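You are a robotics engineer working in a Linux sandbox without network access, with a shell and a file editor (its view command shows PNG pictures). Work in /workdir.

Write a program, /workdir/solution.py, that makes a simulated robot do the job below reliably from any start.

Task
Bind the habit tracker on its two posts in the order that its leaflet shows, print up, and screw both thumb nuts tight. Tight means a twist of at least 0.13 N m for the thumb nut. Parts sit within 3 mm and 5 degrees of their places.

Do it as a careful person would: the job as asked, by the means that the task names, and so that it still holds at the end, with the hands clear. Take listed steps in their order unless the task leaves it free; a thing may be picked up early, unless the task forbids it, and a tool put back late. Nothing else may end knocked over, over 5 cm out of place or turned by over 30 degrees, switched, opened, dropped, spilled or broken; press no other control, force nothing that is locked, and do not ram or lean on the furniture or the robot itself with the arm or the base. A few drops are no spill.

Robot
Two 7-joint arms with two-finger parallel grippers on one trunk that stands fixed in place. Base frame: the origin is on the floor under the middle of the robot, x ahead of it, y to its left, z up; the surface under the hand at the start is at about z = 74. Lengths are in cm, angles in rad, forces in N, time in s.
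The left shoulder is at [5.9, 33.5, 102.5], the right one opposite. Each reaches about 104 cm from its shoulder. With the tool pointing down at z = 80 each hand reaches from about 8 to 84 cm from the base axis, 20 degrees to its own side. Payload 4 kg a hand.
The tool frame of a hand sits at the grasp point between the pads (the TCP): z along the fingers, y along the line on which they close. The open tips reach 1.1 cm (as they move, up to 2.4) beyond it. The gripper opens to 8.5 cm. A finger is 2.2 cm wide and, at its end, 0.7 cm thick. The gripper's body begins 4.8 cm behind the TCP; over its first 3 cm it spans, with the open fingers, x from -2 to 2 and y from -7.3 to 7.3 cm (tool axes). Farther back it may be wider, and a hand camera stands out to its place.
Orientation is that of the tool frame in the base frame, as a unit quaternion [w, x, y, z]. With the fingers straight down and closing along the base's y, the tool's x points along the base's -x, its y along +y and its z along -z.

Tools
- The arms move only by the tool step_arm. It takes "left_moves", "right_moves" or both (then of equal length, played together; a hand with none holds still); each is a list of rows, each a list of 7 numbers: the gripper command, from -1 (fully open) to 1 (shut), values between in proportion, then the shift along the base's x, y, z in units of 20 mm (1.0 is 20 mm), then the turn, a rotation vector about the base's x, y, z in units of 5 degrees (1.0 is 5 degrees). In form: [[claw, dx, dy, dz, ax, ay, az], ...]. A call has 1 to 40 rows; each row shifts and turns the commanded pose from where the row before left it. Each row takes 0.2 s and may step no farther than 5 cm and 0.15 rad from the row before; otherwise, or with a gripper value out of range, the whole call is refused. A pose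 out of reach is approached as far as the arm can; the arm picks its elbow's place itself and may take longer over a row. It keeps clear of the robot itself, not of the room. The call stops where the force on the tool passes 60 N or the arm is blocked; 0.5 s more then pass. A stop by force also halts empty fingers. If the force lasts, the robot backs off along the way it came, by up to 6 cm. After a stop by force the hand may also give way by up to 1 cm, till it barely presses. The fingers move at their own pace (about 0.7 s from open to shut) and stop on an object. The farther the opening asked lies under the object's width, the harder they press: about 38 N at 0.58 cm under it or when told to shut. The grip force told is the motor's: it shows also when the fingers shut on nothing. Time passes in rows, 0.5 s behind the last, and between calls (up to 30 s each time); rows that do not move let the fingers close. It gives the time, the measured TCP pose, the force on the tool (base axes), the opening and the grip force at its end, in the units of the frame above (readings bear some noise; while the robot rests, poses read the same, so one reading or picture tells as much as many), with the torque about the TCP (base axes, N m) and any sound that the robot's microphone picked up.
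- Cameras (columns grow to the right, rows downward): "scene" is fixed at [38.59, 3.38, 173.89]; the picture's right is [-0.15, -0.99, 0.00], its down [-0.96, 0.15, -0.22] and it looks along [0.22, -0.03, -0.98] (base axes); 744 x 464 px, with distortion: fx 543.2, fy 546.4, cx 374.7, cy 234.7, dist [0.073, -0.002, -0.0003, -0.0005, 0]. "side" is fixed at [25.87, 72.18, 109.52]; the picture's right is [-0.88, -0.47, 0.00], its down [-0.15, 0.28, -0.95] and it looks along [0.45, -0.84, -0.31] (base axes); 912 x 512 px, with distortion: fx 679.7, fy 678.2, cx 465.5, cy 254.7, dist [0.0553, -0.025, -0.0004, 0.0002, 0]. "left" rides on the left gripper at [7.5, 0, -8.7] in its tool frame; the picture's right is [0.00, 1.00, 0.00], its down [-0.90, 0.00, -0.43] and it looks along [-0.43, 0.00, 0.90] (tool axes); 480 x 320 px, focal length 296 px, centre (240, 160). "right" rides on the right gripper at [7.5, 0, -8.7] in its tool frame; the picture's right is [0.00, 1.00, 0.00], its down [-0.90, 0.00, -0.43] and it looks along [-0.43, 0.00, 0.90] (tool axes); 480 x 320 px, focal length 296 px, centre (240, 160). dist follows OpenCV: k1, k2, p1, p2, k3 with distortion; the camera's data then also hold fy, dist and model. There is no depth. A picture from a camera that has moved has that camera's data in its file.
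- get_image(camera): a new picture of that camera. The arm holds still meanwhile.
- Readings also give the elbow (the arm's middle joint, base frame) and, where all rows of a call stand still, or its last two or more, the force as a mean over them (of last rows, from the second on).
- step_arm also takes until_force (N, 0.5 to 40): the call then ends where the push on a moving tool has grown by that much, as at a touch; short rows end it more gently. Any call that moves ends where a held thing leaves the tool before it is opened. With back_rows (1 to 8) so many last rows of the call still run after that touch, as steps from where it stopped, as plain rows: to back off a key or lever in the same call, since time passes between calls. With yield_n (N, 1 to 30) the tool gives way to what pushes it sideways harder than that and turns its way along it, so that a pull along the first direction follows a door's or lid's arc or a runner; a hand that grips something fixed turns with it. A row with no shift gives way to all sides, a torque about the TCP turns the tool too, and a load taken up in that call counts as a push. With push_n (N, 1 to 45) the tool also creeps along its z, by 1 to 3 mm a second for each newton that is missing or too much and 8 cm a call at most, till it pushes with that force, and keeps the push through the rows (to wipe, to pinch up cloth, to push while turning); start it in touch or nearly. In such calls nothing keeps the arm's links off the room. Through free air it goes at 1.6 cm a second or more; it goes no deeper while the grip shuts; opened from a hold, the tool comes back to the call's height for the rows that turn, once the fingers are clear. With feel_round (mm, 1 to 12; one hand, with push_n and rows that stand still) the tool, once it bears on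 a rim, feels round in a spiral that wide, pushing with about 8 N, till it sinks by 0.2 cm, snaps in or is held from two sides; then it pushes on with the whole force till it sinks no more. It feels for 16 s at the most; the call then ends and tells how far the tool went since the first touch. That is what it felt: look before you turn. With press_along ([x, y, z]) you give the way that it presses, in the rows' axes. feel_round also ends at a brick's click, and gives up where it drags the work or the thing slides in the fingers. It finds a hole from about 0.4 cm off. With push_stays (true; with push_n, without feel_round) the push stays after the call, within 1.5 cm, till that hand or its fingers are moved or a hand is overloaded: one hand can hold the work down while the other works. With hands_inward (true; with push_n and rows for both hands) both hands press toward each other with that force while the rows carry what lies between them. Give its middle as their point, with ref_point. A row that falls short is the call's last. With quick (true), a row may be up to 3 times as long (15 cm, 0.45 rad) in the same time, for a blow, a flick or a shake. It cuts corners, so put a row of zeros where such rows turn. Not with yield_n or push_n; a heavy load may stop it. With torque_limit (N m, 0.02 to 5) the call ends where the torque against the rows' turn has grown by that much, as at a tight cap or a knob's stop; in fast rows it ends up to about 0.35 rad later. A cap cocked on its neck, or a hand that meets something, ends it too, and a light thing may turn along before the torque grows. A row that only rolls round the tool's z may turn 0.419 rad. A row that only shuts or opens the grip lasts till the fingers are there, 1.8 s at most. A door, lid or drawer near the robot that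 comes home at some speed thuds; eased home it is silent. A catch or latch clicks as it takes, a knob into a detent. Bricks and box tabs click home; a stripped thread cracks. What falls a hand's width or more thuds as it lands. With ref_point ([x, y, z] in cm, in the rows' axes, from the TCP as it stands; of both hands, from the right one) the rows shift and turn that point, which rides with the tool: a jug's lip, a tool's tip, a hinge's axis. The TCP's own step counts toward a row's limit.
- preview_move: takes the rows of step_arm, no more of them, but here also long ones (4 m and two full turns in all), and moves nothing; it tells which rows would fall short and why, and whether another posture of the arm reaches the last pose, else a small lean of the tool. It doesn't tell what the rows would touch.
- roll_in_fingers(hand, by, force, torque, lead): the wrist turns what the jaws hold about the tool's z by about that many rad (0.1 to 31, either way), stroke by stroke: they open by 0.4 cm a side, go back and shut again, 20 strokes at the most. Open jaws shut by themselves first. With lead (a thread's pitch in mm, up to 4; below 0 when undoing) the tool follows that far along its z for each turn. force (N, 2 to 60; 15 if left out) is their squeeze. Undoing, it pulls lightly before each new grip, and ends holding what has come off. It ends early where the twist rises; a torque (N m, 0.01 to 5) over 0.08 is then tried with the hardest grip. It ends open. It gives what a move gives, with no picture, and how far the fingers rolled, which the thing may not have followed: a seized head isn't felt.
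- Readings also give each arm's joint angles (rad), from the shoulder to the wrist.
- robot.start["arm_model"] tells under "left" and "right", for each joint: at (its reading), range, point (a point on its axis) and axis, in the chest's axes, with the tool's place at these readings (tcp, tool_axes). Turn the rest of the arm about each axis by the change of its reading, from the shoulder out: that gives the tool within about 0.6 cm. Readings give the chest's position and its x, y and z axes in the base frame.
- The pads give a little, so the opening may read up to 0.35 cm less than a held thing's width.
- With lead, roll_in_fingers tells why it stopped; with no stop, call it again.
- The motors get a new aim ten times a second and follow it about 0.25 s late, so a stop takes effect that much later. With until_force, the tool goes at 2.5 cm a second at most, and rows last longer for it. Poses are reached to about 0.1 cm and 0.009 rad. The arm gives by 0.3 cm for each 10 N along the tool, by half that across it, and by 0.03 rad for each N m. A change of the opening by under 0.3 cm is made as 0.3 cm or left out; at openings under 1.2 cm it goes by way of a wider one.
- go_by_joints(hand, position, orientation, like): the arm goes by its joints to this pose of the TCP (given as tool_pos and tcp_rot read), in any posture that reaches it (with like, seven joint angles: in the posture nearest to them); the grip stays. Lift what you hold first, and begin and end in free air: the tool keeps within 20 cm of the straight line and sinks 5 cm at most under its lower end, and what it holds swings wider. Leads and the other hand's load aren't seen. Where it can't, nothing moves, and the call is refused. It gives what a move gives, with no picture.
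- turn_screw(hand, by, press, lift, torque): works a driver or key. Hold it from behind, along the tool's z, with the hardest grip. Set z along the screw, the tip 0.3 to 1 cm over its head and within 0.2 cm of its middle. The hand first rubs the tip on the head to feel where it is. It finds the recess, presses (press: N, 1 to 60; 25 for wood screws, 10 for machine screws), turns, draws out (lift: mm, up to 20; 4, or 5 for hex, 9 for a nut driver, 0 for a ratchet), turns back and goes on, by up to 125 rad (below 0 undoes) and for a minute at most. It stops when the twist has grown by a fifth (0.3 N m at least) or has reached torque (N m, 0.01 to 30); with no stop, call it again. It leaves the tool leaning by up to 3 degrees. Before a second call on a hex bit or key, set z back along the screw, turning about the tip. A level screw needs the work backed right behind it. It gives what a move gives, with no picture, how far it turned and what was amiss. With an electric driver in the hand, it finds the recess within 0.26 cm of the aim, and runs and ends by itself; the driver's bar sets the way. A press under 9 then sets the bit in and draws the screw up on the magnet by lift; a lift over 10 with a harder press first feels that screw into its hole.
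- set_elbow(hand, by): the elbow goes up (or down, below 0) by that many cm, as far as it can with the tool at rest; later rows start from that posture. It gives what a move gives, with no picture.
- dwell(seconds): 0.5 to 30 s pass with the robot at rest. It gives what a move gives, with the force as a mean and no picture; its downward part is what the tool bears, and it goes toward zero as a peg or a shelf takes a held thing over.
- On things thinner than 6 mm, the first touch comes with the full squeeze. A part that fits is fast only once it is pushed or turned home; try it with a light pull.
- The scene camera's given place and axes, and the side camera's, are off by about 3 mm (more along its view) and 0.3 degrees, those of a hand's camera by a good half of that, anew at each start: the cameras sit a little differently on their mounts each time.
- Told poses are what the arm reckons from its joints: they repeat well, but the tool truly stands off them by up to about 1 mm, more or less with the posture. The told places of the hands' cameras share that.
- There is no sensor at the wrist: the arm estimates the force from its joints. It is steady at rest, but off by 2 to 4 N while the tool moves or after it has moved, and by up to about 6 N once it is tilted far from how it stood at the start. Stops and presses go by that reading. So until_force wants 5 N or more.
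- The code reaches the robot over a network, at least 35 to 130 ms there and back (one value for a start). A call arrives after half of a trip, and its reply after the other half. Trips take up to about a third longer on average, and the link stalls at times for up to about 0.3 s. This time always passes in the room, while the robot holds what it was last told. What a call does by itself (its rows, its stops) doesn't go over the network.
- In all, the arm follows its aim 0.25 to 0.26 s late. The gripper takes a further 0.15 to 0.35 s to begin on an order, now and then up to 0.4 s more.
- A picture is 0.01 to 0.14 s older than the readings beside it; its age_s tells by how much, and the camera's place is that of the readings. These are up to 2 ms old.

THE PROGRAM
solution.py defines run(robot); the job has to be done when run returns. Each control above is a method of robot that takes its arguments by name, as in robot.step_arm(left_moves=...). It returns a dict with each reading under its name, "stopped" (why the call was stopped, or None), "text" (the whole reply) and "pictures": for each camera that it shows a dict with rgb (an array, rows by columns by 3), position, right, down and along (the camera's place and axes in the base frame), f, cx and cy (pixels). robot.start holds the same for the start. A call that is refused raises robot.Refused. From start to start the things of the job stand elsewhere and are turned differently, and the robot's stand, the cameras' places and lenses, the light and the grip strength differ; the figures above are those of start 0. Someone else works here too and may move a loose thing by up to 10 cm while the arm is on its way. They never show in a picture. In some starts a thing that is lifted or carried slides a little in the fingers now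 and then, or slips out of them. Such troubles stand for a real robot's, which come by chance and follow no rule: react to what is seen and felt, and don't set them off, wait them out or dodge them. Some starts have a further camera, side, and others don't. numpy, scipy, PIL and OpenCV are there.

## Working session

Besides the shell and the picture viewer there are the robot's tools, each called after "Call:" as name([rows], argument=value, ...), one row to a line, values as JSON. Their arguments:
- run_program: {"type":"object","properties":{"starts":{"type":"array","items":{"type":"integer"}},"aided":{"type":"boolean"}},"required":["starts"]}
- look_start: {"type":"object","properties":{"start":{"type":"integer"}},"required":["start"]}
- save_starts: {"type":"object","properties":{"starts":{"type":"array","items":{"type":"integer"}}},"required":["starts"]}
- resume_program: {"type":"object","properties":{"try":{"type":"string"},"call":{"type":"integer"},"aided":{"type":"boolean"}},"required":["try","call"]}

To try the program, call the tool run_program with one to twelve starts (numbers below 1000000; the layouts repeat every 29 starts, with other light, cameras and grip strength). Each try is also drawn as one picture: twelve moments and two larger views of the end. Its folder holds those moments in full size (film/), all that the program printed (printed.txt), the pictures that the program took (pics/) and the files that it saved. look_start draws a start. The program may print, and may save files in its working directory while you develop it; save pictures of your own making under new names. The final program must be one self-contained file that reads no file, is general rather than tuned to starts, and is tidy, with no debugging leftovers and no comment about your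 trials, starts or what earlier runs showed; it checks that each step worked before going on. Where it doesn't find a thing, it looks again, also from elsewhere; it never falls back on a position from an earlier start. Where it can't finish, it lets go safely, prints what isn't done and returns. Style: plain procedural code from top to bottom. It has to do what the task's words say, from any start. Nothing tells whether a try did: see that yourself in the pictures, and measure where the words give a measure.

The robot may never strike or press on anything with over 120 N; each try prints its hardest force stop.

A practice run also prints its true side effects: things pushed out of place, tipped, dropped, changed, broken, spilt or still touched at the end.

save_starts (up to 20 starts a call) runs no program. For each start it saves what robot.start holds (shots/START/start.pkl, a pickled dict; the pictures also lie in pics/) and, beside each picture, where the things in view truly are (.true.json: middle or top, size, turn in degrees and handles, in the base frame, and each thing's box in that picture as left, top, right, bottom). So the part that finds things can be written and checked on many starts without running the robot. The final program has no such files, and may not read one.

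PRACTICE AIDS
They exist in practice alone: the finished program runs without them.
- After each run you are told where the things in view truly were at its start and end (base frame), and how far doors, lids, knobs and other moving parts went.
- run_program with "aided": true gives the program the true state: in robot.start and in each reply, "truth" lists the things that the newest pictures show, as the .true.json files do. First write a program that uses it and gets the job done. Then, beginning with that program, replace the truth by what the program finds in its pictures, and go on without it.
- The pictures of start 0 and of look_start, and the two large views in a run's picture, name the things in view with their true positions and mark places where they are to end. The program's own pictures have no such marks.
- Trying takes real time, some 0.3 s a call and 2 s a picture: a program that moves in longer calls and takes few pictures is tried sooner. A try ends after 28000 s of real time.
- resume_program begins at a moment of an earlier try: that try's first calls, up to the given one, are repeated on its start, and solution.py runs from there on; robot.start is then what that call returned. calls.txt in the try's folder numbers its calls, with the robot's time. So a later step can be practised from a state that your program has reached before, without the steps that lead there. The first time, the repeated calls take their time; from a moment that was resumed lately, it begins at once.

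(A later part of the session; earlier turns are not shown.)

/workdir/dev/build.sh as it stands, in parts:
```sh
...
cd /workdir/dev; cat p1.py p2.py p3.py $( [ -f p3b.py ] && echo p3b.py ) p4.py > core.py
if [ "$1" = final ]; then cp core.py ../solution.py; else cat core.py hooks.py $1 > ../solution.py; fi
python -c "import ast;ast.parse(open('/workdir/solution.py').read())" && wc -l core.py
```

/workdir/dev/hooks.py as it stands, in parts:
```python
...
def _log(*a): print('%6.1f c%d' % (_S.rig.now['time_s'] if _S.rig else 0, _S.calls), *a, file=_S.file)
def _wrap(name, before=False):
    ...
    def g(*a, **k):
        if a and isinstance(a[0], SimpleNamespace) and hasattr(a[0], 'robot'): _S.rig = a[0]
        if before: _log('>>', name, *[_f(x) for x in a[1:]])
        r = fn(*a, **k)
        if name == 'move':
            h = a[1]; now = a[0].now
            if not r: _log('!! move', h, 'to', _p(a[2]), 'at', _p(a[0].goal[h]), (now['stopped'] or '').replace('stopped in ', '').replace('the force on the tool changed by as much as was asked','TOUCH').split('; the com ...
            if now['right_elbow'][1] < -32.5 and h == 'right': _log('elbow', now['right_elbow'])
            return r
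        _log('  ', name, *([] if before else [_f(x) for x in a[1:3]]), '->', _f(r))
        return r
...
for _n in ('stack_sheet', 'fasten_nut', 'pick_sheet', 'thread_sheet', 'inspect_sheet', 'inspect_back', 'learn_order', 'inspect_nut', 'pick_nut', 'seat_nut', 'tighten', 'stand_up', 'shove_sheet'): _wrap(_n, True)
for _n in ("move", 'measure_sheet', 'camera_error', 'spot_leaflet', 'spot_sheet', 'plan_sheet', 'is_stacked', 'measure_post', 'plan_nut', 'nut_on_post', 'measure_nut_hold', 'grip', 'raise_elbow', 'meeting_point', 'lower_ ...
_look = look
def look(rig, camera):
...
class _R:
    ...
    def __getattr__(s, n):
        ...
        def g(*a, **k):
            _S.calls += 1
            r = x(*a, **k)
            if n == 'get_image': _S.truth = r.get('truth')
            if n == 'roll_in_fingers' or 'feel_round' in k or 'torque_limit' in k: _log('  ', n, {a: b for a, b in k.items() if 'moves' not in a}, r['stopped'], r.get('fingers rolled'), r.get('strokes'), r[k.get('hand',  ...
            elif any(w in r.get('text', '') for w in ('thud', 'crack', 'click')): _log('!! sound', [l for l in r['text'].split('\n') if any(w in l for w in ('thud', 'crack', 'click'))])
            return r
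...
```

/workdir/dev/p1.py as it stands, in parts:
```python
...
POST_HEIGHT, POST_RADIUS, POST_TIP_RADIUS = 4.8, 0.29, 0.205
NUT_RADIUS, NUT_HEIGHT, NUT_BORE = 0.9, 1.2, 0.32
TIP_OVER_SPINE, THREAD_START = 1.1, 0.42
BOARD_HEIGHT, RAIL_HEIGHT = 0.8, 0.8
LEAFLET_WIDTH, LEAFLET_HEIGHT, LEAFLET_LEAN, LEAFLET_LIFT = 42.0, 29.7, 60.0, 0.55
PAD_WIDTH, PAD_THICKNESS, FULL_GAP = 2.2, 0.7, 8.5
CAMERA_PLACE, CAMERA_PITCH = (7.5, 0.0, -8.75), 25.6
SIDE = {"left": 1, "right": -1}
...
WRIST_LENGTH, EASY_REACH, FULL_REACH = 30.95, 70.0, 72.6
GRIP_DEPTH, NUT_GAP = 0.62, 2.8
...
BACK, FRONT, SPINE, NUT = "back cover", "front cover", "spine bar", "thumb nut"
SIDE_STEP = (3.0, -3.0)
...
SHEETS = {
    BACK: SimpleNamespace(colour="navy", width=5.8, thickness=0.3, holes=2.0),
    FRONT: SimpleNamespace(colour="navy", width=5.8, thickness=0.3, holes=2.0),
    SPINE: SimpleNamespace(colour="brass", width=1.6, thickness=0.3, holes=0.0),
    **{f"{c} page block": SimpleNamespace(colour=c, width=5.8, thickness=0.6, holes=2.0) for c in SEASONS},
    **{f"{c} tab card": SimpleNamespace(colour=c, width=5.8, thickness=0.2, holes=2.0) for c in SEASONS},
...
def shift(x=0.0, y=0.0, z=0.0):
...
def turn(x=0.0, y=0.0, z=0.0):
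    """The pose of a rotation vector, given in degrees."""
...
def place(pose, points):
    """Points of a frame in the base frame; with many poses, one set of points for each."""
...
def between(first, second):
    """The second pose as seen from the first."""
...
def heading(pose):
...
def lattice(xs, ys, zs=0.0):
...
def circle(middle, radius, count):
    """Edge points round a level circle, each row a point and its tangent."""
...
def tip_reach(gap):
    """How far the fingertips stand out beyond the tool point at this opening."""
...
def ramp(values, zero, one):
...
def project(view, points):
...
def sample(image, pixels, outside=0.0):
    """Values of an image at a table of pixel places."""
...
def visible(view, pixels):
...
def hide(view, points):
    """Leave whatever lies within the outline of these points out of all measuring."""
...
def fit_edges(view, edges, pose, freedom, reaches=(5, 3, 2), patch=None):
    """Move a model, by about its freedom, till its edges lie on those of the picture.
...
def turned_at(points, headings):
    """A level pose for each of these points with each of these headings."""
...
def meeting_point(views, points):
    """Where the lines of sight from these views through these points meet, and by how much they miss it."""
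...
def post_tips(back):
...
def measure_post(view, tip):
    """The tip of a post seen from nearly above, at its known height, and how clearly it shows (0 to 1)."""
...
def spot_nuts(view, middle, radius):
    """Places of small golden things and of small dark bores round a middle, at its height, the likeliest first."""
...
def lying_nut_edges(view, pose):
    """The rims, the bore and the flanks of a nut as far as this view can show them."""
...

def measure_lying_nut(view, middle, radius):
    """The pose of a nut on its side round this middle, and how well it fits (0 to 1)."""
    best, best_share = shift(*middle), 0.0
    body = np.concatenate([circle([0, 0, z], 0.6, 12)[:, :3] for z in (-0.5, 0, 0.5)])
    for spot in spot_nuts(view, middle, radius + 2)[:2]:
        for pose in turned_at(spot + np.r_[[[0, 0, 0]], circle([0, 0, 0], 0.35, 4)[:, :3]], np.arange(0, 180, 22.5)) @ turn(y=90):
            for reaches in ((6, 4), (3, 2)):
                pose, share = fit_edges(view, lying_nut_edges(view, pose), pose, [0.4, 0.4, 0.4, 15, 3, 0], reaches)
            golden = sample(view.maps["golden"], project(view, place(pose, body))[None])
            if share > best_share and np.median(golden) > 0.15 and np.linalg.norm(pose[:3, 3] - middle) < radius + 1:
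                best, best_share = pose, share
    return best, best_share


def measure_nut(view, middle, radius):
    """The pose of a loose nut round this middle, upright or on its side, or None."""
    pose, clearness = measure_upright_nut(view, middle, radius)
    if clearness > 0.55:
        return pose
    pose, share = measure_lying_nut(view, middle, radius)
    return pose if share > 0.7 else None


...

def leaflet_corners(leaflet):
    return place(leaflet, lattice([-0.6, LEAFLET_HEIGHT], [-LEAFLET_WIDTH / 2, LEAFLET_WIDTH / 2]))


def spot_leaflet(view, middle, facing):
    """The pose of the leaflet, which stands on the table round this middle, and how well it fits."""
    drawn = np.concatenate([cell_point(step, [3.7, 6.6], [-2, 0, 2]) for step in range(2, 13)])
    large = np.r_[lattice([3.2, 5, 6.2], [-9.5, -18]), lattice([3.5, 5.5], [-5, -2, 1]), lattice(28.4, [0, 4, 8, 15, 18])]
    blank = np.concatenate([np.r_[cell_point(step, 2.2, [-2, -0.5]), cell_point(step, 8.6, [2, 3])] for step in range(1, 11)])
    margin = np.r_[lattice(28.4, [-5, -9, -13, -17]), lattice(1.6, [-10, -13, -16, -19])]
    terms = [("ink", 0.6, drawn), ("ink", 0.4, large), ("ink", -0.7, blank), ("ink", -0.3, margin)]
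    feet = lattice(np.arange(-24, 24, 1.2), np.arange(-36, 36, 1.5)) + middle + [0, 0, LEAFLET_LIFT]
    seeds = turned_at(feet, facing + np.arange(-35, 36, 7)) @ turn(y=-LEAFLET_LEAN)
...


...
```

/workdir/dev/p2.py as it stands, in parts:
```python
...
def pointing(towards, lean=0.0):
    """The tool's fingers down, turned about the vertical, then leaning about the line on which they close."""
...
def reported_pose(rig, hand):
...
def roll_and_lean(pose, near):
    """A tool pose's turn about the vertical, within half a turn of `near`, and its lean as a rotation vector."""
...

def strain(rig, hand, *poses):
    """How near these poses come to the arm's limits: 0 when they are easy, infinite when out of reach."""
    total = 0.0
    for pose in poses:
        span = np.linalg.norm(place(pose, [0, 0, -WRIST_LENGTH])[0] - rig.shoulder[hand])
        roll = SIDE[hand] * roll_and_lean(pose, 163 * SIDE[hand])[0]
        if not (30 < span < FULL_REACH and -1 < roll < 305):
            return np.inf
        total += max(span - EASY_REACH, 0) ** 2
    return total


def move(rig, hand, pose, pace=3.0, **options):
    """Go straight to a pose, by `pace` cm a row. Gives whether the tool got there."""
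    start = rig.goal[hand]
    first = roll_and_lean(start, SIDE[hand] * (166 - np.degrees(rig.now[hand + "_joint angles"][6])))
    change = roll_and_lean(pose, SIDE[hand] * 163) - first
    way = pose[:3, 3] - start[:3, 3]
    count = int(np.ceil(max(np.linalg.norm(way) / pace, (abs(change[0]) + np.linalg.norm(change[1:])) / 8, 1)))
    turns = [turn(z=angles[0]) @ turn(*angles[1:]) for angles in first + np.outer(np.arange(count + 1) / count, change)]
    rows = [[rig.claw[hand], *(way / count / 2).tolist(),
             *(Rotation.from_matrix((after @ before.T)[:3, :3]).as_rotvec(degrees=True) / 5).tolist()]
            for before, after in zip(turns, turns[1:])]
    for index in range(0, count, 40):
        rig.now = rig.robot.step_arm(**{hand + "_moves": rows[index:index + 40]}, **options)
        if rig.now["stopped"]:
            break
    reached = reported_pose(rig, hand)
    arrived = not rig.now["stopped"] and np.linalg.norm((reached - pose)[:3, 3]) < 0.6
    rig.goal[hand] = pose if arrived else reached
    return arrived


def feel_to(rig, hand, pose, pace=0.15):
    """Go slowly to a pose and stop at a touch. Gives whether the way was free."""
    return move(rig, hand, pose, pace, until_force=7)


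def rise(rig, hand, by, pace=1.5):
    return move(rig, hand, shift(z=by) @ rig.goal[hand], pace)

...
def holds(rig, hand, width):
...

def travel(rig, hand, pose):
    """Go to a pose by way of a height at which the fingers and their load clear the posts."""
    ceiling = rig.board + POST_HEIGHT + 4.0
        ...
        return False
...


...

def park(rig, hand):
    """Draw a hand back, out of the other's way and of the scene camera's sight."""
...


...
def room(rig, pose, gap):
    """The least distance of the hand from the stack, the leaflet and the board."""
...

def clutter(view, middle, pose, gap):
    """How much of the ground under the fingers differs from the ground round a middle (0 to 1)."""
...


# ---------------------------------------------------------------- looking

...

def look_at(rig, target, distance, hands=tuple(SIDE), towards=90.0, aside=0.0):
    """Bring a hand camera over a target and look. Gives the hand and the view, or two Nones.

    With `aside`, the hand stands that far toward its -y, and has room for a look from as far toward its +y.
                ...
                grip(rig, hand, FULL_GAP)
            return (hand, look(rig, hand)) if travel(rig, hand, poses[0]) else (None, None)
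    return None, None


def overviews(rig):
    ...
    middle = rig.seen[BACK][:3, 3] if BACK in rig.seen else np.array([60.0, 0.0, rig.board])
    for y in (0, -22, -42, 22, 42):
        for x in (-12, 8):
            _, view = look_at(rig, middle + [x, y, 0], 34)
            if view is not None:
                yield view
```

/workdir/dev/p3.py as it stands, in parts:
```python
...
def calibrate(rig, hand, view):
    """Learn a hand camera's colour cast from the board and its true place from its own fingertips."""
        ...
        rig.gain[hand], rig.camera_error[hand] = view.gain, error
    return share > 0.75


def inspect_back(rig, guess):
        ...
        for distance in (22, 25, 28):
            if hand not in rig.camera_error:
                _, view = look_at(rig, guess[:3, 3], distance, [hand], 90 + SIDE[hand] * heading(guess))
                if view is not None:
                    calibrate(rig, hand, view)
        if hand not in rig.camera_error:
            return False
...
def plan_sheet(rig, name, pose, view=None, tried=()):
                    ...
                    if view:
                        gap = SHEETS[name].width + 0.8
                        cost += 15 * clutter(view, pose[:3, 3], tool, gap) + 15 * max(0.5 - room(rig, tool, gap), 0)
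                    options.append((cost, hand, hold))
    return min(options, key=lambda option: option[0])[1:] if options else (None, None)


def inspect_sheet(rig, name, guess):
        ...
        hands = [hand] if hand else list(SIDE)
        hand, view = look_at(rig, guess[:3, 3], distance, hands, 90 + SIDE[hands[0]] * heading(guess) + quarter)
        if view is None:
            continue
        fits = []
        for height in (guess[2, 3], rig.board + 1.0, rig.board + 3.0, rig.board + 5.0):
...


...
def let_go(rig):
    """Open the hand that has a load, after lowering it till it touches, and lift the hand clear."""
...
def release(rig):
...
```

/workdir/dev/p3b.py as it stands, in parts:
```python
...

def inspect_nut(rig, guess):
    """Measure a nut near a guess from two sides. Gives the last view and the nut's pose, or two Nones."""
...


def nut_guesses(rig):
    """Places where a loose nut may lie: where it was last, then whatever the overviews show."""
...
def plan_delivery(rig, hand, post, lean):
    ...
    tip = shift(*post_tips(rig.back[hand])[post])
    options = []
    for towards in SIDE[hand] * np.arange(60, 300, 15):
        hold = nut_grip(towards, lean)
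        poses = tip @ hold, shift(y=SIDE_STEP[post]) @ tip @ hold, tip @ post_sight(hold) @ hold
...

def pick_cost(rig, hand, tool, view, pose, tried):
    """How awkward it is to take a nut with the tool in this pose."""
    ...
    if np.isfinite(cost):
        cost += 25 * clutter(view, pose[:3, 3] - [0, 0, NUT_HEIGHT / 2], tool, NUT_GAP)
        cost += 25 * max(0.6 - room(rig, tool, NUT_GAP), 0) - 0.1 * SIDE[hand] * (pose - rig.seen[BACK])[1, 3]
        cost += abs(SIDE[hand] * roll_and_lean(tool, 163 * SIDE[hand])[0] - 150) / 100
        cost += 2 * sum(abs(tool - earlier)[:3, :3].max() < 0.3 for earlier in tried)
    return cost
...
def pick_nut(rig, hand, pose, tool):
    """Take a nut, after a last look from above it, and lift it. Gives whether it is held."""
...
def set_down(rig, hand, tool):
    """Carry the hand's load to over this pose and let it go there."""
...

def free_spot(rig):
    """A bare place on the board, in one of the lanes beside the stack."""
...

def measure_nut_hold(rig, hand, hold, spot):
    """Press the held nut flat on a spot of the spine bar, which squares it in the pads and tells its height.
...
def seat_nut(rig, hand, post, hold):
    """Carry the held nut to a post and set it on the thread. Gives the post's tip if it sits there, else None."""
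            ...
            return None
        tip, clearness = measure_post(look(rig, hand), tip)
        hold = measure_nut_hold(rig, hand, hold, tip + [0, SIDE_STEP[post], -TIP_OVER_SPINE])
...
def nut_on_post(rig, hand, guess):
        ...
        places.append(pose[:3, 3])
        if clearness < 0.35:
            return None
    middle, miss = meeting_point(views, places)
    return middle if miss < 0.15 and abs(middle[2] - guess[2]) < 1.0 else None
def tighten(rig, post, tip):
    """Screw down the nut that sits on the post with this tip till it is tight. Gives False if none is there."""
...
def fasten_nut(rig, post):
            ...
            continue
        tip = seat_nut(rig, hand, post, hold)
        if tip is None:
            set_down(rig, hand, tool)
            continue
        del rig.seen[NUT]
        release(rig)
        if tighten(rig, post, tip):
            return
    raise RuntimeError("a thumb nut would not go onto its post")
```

```bash
cd /workdir/dev && python - <<'E'
def sub(s,a,b,new):
    i=s.index(a); j=s.index(b,i); return s[:i]+new+s[j:]
def rep(s,a,b):
    assert s.count(a)==1,(a,s.count(a)); return s.replace(a,b)
s=open('p1.py').read()
s=rep(s,"PAD_WIDTH, PAD_THICKNESS, FULL_GAP = 2.2, 0.7, 8.5","PAD_WIDTH, FULL_GAP = 2.2, 8.5")
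s=sub(s,"def leaflet_corners","def spot_leaflet","")
s=sub(s,"def measure_lying_nut","def measure_nut(",'''def measure_lying_nut(view, middle, radius):
    """The pose of a nut on its side round this middle, told by its knurl, and how well it fits (0 to 1)."""
    best, best_share = shift(*middle), 0.0
    flank = circle([0, 0, 0], NUT_RADIUS, 90)[:, :3]
    for spot in spot_nuts(view, middle, radius + 2)[:2]:
        starts = spot + np.r_[[[0, 0, 0]], circle([0, 0, 0], 0.35, 4)[:, :3]]
        for pose in turned_at(starts, np.arange(0, 180, 22.5)) @ turn(y=90):
            for reaches in ((6, 4), (3, 2)):
                pose, share = fit_edges(view, lying_nut_edges(view, pose), pose, [0.4, 0.4, 0.4, 15, 3, 0], reaches)
            if share > best_share and np.linalg.norm(pose[:3, 3] - middle) < radius + 1:
                facing = flank @ between(pose, shift(*view.position))[:3, 3]
                pixels = project(view, place(pose, flank[facing > 0.7 * facing.max()]))[None]
                light = sample(view.rgb, pixels)[0].mean(1)
                if np.median(sample(view.maps["golden"], pixels)) > 0.15 and light.std() > 0.07 * light.mean():
                    best, best_share = pose, share
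    return best, best_share


''')
s=rep(s,"return pose if share > 0.7 else None","return pose if share > 0.8 else None")
open('p1.py','w').write(s)

s=open('p2.py').read()
s=sub(s,"def strain","def feel_to",'''def strain(rig, hand, *poses):
    """How near these poses come to the arm's limits: 0 when they are easy, infinite when out of reach.

    The wrist is kept from swinging outside the shoulder's line, where walls and furniture may stand.
    """
    total = 0.0
    for pose in poses:
        wrist = place(pose, [0, 0, -WRIST_LENGTH])[0] - rig.shoulder[hand]
        span, outward = np.linalg.norm(wrist), SIDE[hand] * wrist[1]
        roll = SIDE[hand] * roll_and_lean(pose, 163 * SIDE[hand])[0]
        if not (30 < span < FULL_REACH and -1 < roll < 305 and outward < 10):
            return np.inf
        total += max(span - EASY_REACH, 0) ** 2 + max(outward + 4, 0) ** 2 / 8
    return total


def route(hand, start, end, pace):
    """Poses along the straight way from start to end, `pace` cm apart, which turn the wrist within its range."""
    first, last = (roll_and_lean(pose, 163 * SIDE[hand]) for pose in (start, end))
    change, way = last - first, (end - start)[:3, 3]
    count = int(np.ceil(max(np.linalg.norm(way) / pace, (abs(change[0]) + np.linalg.norm(change[1:])) / 8, 1)))
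    return [shift(*start[:3, 3] + share * way) @ turn(z=first[0] + share * change[0])
            @ turn(*first[1:] + share * change[1:]) @ turn(y=180) for share in np.linspace(0, 1, count + 1)]


def move(rig, hand, pose, pace=3.0, **options):
    """Go straight to a pose, by `pace` cm a row. Gives whether the tool got there."""
    poses = route(hand, rig.goal[hand], pose, pace)
    rows = [[rig.claw[hand], *((after - before)[:3, 3] / 2).tolist(),
             *(Rotation.from_matrix(after[:3, :3] @ before[:3, :3].T).as_rotvec(degrees=True) / 5).tolist()]
            for before, after in zip(poses, poses[1:])]
    for index in range(0, len(rows), 40):
        rig.now = rig.robot.step_arm(**{hand + "_moves": rows[index:index + 40]}, **options)
        if rig.now["stopped"]:
            break
    reached = reported_pose(rig, hand)
    arrived = not rig.now["stopped"] and np.linalg.norm((reached - pose)[:3, 3]) < 0.6
    rig.goal[hand] = pose if arrived else reached
    return arrived


''')
s=sub(s,"def travel","def park",'''def tuck_elbow(rig, hand):
    """Swing an elbow that stands outward in, away from whatever is beside the robot, with the tool at rest."""
    for _ in range(4):
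        joints = np.array(rig.now[hand + "_joint angles"])
        if joints[2] > 0:
            return
        like = joints + 0.3 * np.array([np.cos(joints[1]), 0, 1, 0, -np.sin(joints[1]), 0, 0])
        try:
            rig.now = rig.robot.go_by_joints(hand=hand, position=list(rig.now[hand + "_tool_pos"]),
                                             orientation=list(rig.now[hand + "_tcp_rot"]), like=like.tolist())
        except rig.robot.Refused:
            return
        rig.goal[hand] = reported_pose(rig, hand)


def stations(rig, hand, start, end):
    """The poses by which to get from start to end: straight where that is free, else nearer to the trunk."""
    gap = rig.now[hand + "_finger_gap"]
    for back in (0, 8, 16, 24):
        stops = [start, shift(-back) @ start, shift(-back) @ end, end] if back else [start, end]
        way = [pose for leg in zip(stops, stops[1:]) for pose in route(hand, *leg, 3.0)[1:-1]]
        if np.isfinite(strain(rig, hand, *way)) and all(room(rig, pose, gap) > 0 for pose in way):
            return stops[1:]
    return [end]


def travel(rig, hand, pose):
    """Go to a pose by way of a height at which the fingers and their load clear the posts."""
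    ceiling = rig.board + POST_HEIGHT + 4.0
    if rig.goal[hand][2, 3] < ceiling - 0.3 and not rise(rig, hand, ceiling - rig.goal[hand][2, 3]):
        return False
    if rig.load is None:
        tuck_elbow(rig, hand)
    over = shift(z=max(ceiling - pose[2, 3], 0)) @ pose
    if not all(move(rig, hand, station) for station in stations(rig, hand, rig.goal[hand], over)):
        return False
    return pose[2, 3] >= ceiling or move(rig, hand, pose, 0.5, until_force=10)


''')
s=sub(s,"def clutter","# ---------------------------------------------------------------- looking",'''def clutter(view, around, pose, gap):
    """How much of the ground under the fingers differs from the bare ground at the points around (0 to 1)."""
    around = project(view, around)[None]
    grounds = sample(view.maps["vivid"], around)[visible(view, around)]
    ground = np.percentile(grounds, 30) if len(grounds) else 0.0
    aside = gap / 2 + np.array([0, 0.3, 0.6, 0.9])
    feet = place(pose, lattice(np.linspace(-1.3, 1.3, 9), np.r_[-aside, aside], tip_reach(gap)))
    pixels = project(view, feet)[None]
    unlike = ramp(abs(sample(view.maps["vivid"], pixels) - ground), 0.1, 0.2)
    return np.where(visible(view, pixels), unlike, 0.1).mean()


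''')
s=rep(s,"for y in (0, -22, -42, 22, 42):","for y in (0, -22, 22, -40, 40):")
open('p2.py','w').write(s)

s=open('p3.py').read()
s=rep(s,'''    options = []
    for hand in SIDE:
        for lean in (0, 15, 25, -15):''','''    gap = SHEETS[name].width + 0.8
    beside = place(pose, lattice([-gap / 2 - 0.5, gap / 2 + 0.5], np.linspace(-7, 7, 30), -SHEETS[name].thickness - GRIP_DEPTH))
    options = []
    for hand in SIDE:
        for lean in (0, 15, 25, -15):''')
s=rep(s,'''                        gap = SHEETS[name].width + 0.8
                        cost += 15 * clutter(view, pose[:3, 3], tool, gap)''','''                        cost += 15 * clutter(view, beside, tool, gap)''')
open('p3.py','w').write(s)

s=open('p4.py').read()
s=rep(s,"raise_elbow","tuck_elbow")
open('p4.py','w').write(s)

s=open('p3b.py').read()
s=sub(s,"def inspect_nut","def nut_guesses",'''def look_past_posts(rig, hand):
    """A view in which the posts' tips are left out, so that neither passes for a loose nut's bore."""
    view = look(rig, hand)
    for tip in post_tips(rig.back[hand]):
        hide(view, tip + np.concatenate([circle([0, 0, z], 0.5, 8)[:, :3] for z in (0.2, -TIP_OVER_SPINE)]))
    return view


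def inspect_nut(rig, guess):
    """Measure a nut near a guess from two sides. Gives the last view and the nut's pose, or two Nones."""
    hand = hover(rig, guess, 19, aside=3.5)
    if hand is None:
        return None, None
    first = look_past_posts(rig, hand)
    rough = measure_nut(first, guess, 3.0)
    if rough is None or not move(rig, hand, rig.goal[hand] @ shift(y=7.0)):
        return None, None
    second = look_past_posts(rig, hand)
    pose = measure_nut(second, rough[:3, 3], 1.6)
    if pose is None:
        return None, None
    pose[:3, 3], miss = meeting_point([first, second], [rough[:3, 3], pose[:3, 3]])
    return (second, pose) if miss < 0.25 and pose[2, 3] > rig.board - BOARD_HEIGHT else (None, None)


''')
s=rep(s,'''        cost += 25 * clutter(view, pose[:3, 3] - [0, 0, NUT_HEIGHT / 2], tool, NUT_GAP)
''','''        around = np.concatenate([circle(pose[:3, 3] - [0, 0, NUT_HEIGHT / 2], r, 30)[:, :3] for r in (2, 3, 4)])
        cost += 25 * clutter(view, around, tool, NUT_GAP)
''')
s=sub(s,"def free_spot","def measure_nut_hold",'''def free_spot(rig, hand):
    """A bare place on the board, in the lane between the stack and this hand's row of sheets."""
    for spot in place(rig.seen[BACK], lattice([-8, -14, -2], 13 * SIDE[hand], -SHEETS[BACK].thickness)):
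        if hover(rig, spot, 22, [hand]) and len(spot_nuts(look(rig, hand), spot, 3.6)) == 0:
            return spot
    raise RuntimeError("there is no free place for standing a thumb nut up")


def lying_nut_grip(pose, towards, roll, lean):
    """The tool's pose with the pads on a lying nut's flanks and clear of the ground, and how deep they reach."""
    tool = shift(*pose[:3, 3]) @ turn(z=towards) @ turn(x=roll) @ pointing(0, lean)
    lowest = place(tool, lattice([-1.1, 1.1], [-1.6, 1.6]))[:, 2].min() - pose[2, 3]
    depth = (NUT_RADIUS - 0.2 + lowest) / -tool[2, 2]
    return tool @ shift(z=max(depth, 0.0) - tip_reach(2 * NUT_RADIUS)), depth


def stand_up(rig, view, pose, tried):
    """Take a nut that lies on its side, tip it most of the way up and set it down, so that it falls on its face."""
    axis = np.degrees(np.arctan2(pose[1, 2], pose[0, 2]))
    options = []
    for hand in SIDE:
        for lean, tipped in ((-30, 35), (30, -35), (-15, 47), (15, -47), (0, 60)):
            for towards in (axis, axis + 180):
                for roll in (0, -15, 15, -28, 28):
                    tool, depth = lying_nut_grip(pose, towards, roll, lean)
                    cost = abs(tipped) / 5 + abs(roll) / 4 + 30 * max(-depth, 0)
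                    options.append((cost + pick_cost(rig, hand, tool, view, pose, tried), hand, tool, tipped))
    cost, hand, tool, tipped = min(options, key=lambda option: option[0])
    if not np.isfinite(cost):
        raise RuntimeError("a thumb nut lies on its side out of reach")
    tried.append(tool)
    spot = free_spot(rig, hand) + [0, 0, NUT_RADIUS]
    rests = [shift(*spot) @ pointing(angle, tipped) @ shift(z=-tip_reach(2 * NUT_RADIUS)) for angle in range(0, 360, 15)]
    rest = min(rests, key=lambda rest: strain(rig, hand, rest, shift(z=8) @ rest) + awkward_roll(hand, rest)
               + 25 * max(1.0 - room(rig, rest, NUT_GAP), 0) + abs(rest[1, 2]) * 5)
    if pick_nut(rig, hand, pose, tool):
        if travel(rig, hand, shift(z=7) @ rest):
            rig.seen[NUT], tool = shift(*spot), rest
        set_down(rig, hand, tool)
    let_go(rig)


''')
s=rep(s,'''        cost += abs(SIDE[hand] * roll_and_lean(tool, 163 * SIDE[hand])[0] - 150) / 100
''','''        cost += awkward_roll(hand, tool)
''')
s=rep(s,'''def pick_cost(''','''def awkward_roll(hand, tool):
    return abs(SIDE[hand] * roll_and_lean(tool, 163 * SIDE[hand])[0] - 150) / 100


def pick_cost(''')
s=rep(s,"tip, clearness = measure_post(look(rig, hand), tip)","tip, _ = measure_post(look(rig, hand), tip)")
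s=rep(s,'''        if clearness < 0.35:
            return None
    middle, miss''','''        if clearness < 0.15:
            return None
    middle, miss''')
s=sub(s,'''        tip = seat_nut(rig, hand, post, hold)''','''        if tighten(rig, post, tip):''','''        tip = seat_nut(rig, hand, post, hold)
        if tip is None and holds(rig, hand, 2 * NUT_RADIUS):
            set_down(rig, hand, tool)
            continue
        release(rig)
        tip = post_tips(rig.back[hand])[post] if tip is None else tip
        rig.seen[NUT] = shift(*tip) @ shift(0, SIDE_STEP[post], NUT_HEIGHT / 2 - TIP_OVER_SPINE)
''')
s=rep(s,'''        if tighten(rig, post, tip):
            return
''','''        if tighten(rig, post, tip):
            del rig.seen[NUT]
            return
''')
open('p3b.py','w').write(s)

# look_at -> hover + look
s=open('p2.py').read()
s=rep(s,'''def look_at(rig, target, distance, hands=tuple(SIDE), towards=90.0, aside=0.0):
    """Bring a hand camera over a target and look. Gives the hand and the view, or two Nones.
''','''def hover(rig, target, distance, hands=tuple(SIDE), towards=90.0, aside=0.0):
    """Bring a hand camera over a target. Gives the hand, or None.
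''')
s=rep(s,'''            return (hand, look(rig, hand)) if travel(rig, hand, poses[0]) else (None, None)
    return None, None''','''            return hand if travel(rig, hand, poses[0]) else None
    return None''')
s=rep(s,'''            _, view = look_at(rig, middle + [x, y, 0], 34)
            if view is not None:
                yield view''','''            hand = hover(rig, middle + [x, y, 0], 34)
            if hand:
                yield look(rig, hand)''')
open('p2.py','w').write(s)
s=open('p3.py').read()
s=rep(s,'''            if hand not in rig.camera_error:
                _, view = look_at(rig, guess[:3, 3], distance, [hand], 90 + SIDE[hand] * heading(guess))
                if view is not None:
                    calibrate(rig, hand, view)
''','''            if hand not in rig.camera_error and hover(rig, guess[:3, 3], distance, [hand], 90 + SIDE[hand] * heading(guess)):
                calibrate(rig, hand, look(rig, hand))
''')
s=rep(s,'''    return share > 0.75
''','')
s=rep(s,'''        hand, view = look_at(rig, guess[:3, 3], distance, hands, 90 + SIDE[hands[0]] * heading(guess) + quarter)
        if view is None:
            continue
        fits = []''','''        hand = hover(rig, guess[:3, 3], distance, hands, 90 + SIDE[hands[0]] * heading(guess) + quarter)
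        if hand is None:
            continue
        view, fits = look(rig, hand), []''')
open('p3.py','w').write(s)
s=open('hooks.py').read()
s=s.replace("'raise_elbow', ","'stations', 'free_spot', ").replace("now['right_elbow'][1] < -32.5","now['right_elbow'][1] < -30.5")
s=s.replace("        _log('  ', name, *([] if","        if name == 'stations' and len(r) == 1: return r\n        _log('  ', name, *([] if")
s=s.replace("            if n == 'get_image':","            if n == 'go_by_joints': _log('   tuck', k['hand'], r[k['hand'] + '_joint angles'], r[k['hand'] + '_elbow'], r['stopped'])\n            if n == 'get_image':")
open('hooks.py','w').write(s)
E
grep -n "look_at\|raise_elbow" p*.py; ./build.sh; python t11.py 016 | grep -v "new 0.00"
```

```text
1441 core.py
016_start16 88 [82.19 42.35 75.17] old 0.00 new 0.70 [80.04 39.93 76.61] tilt 113 0.6s
016_start16 149 [80.48 39.51 75.26] old 0.67 new 0.73 [80.71 40.99 75.07] tilt 88 0.6s
016_start25 70 [81.6  47.48 75.22] old 0.62 new 0.41 [80.6  45.25 77.67] tilt 83 0.6s
016_start25 72 [81.2   7.28 75.22] old 1.00 new 1.00 [81.67  6.71 75.43] tilt 87 0.7s
016_start25 73 [81.67  6.71 75.42] old 1.00 new 0.98 [81.43  6.66 75.56] tilt 88 1.0s
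016_start25 75 [81.64  6.54 74.93] old 1.00 new 1.00 [81.65  6.56 75.38] tilt 89 1.0s
016_start25 92 [80.41 44.13 75.23] old 0.62 new 0.69 [80.6  45.53 76.14] tilt 91 1.1s
016_start4 76 [76.25 47.39 75.16] old 0.77 new 0.54 [75.5  45.57 78.32] tilt 90 1.0s
016_start4 77 [74.91 44.1  74.37] old 0.61 new 0.60 [76.1  45.75 74.22] tilt 87 1.0s
```

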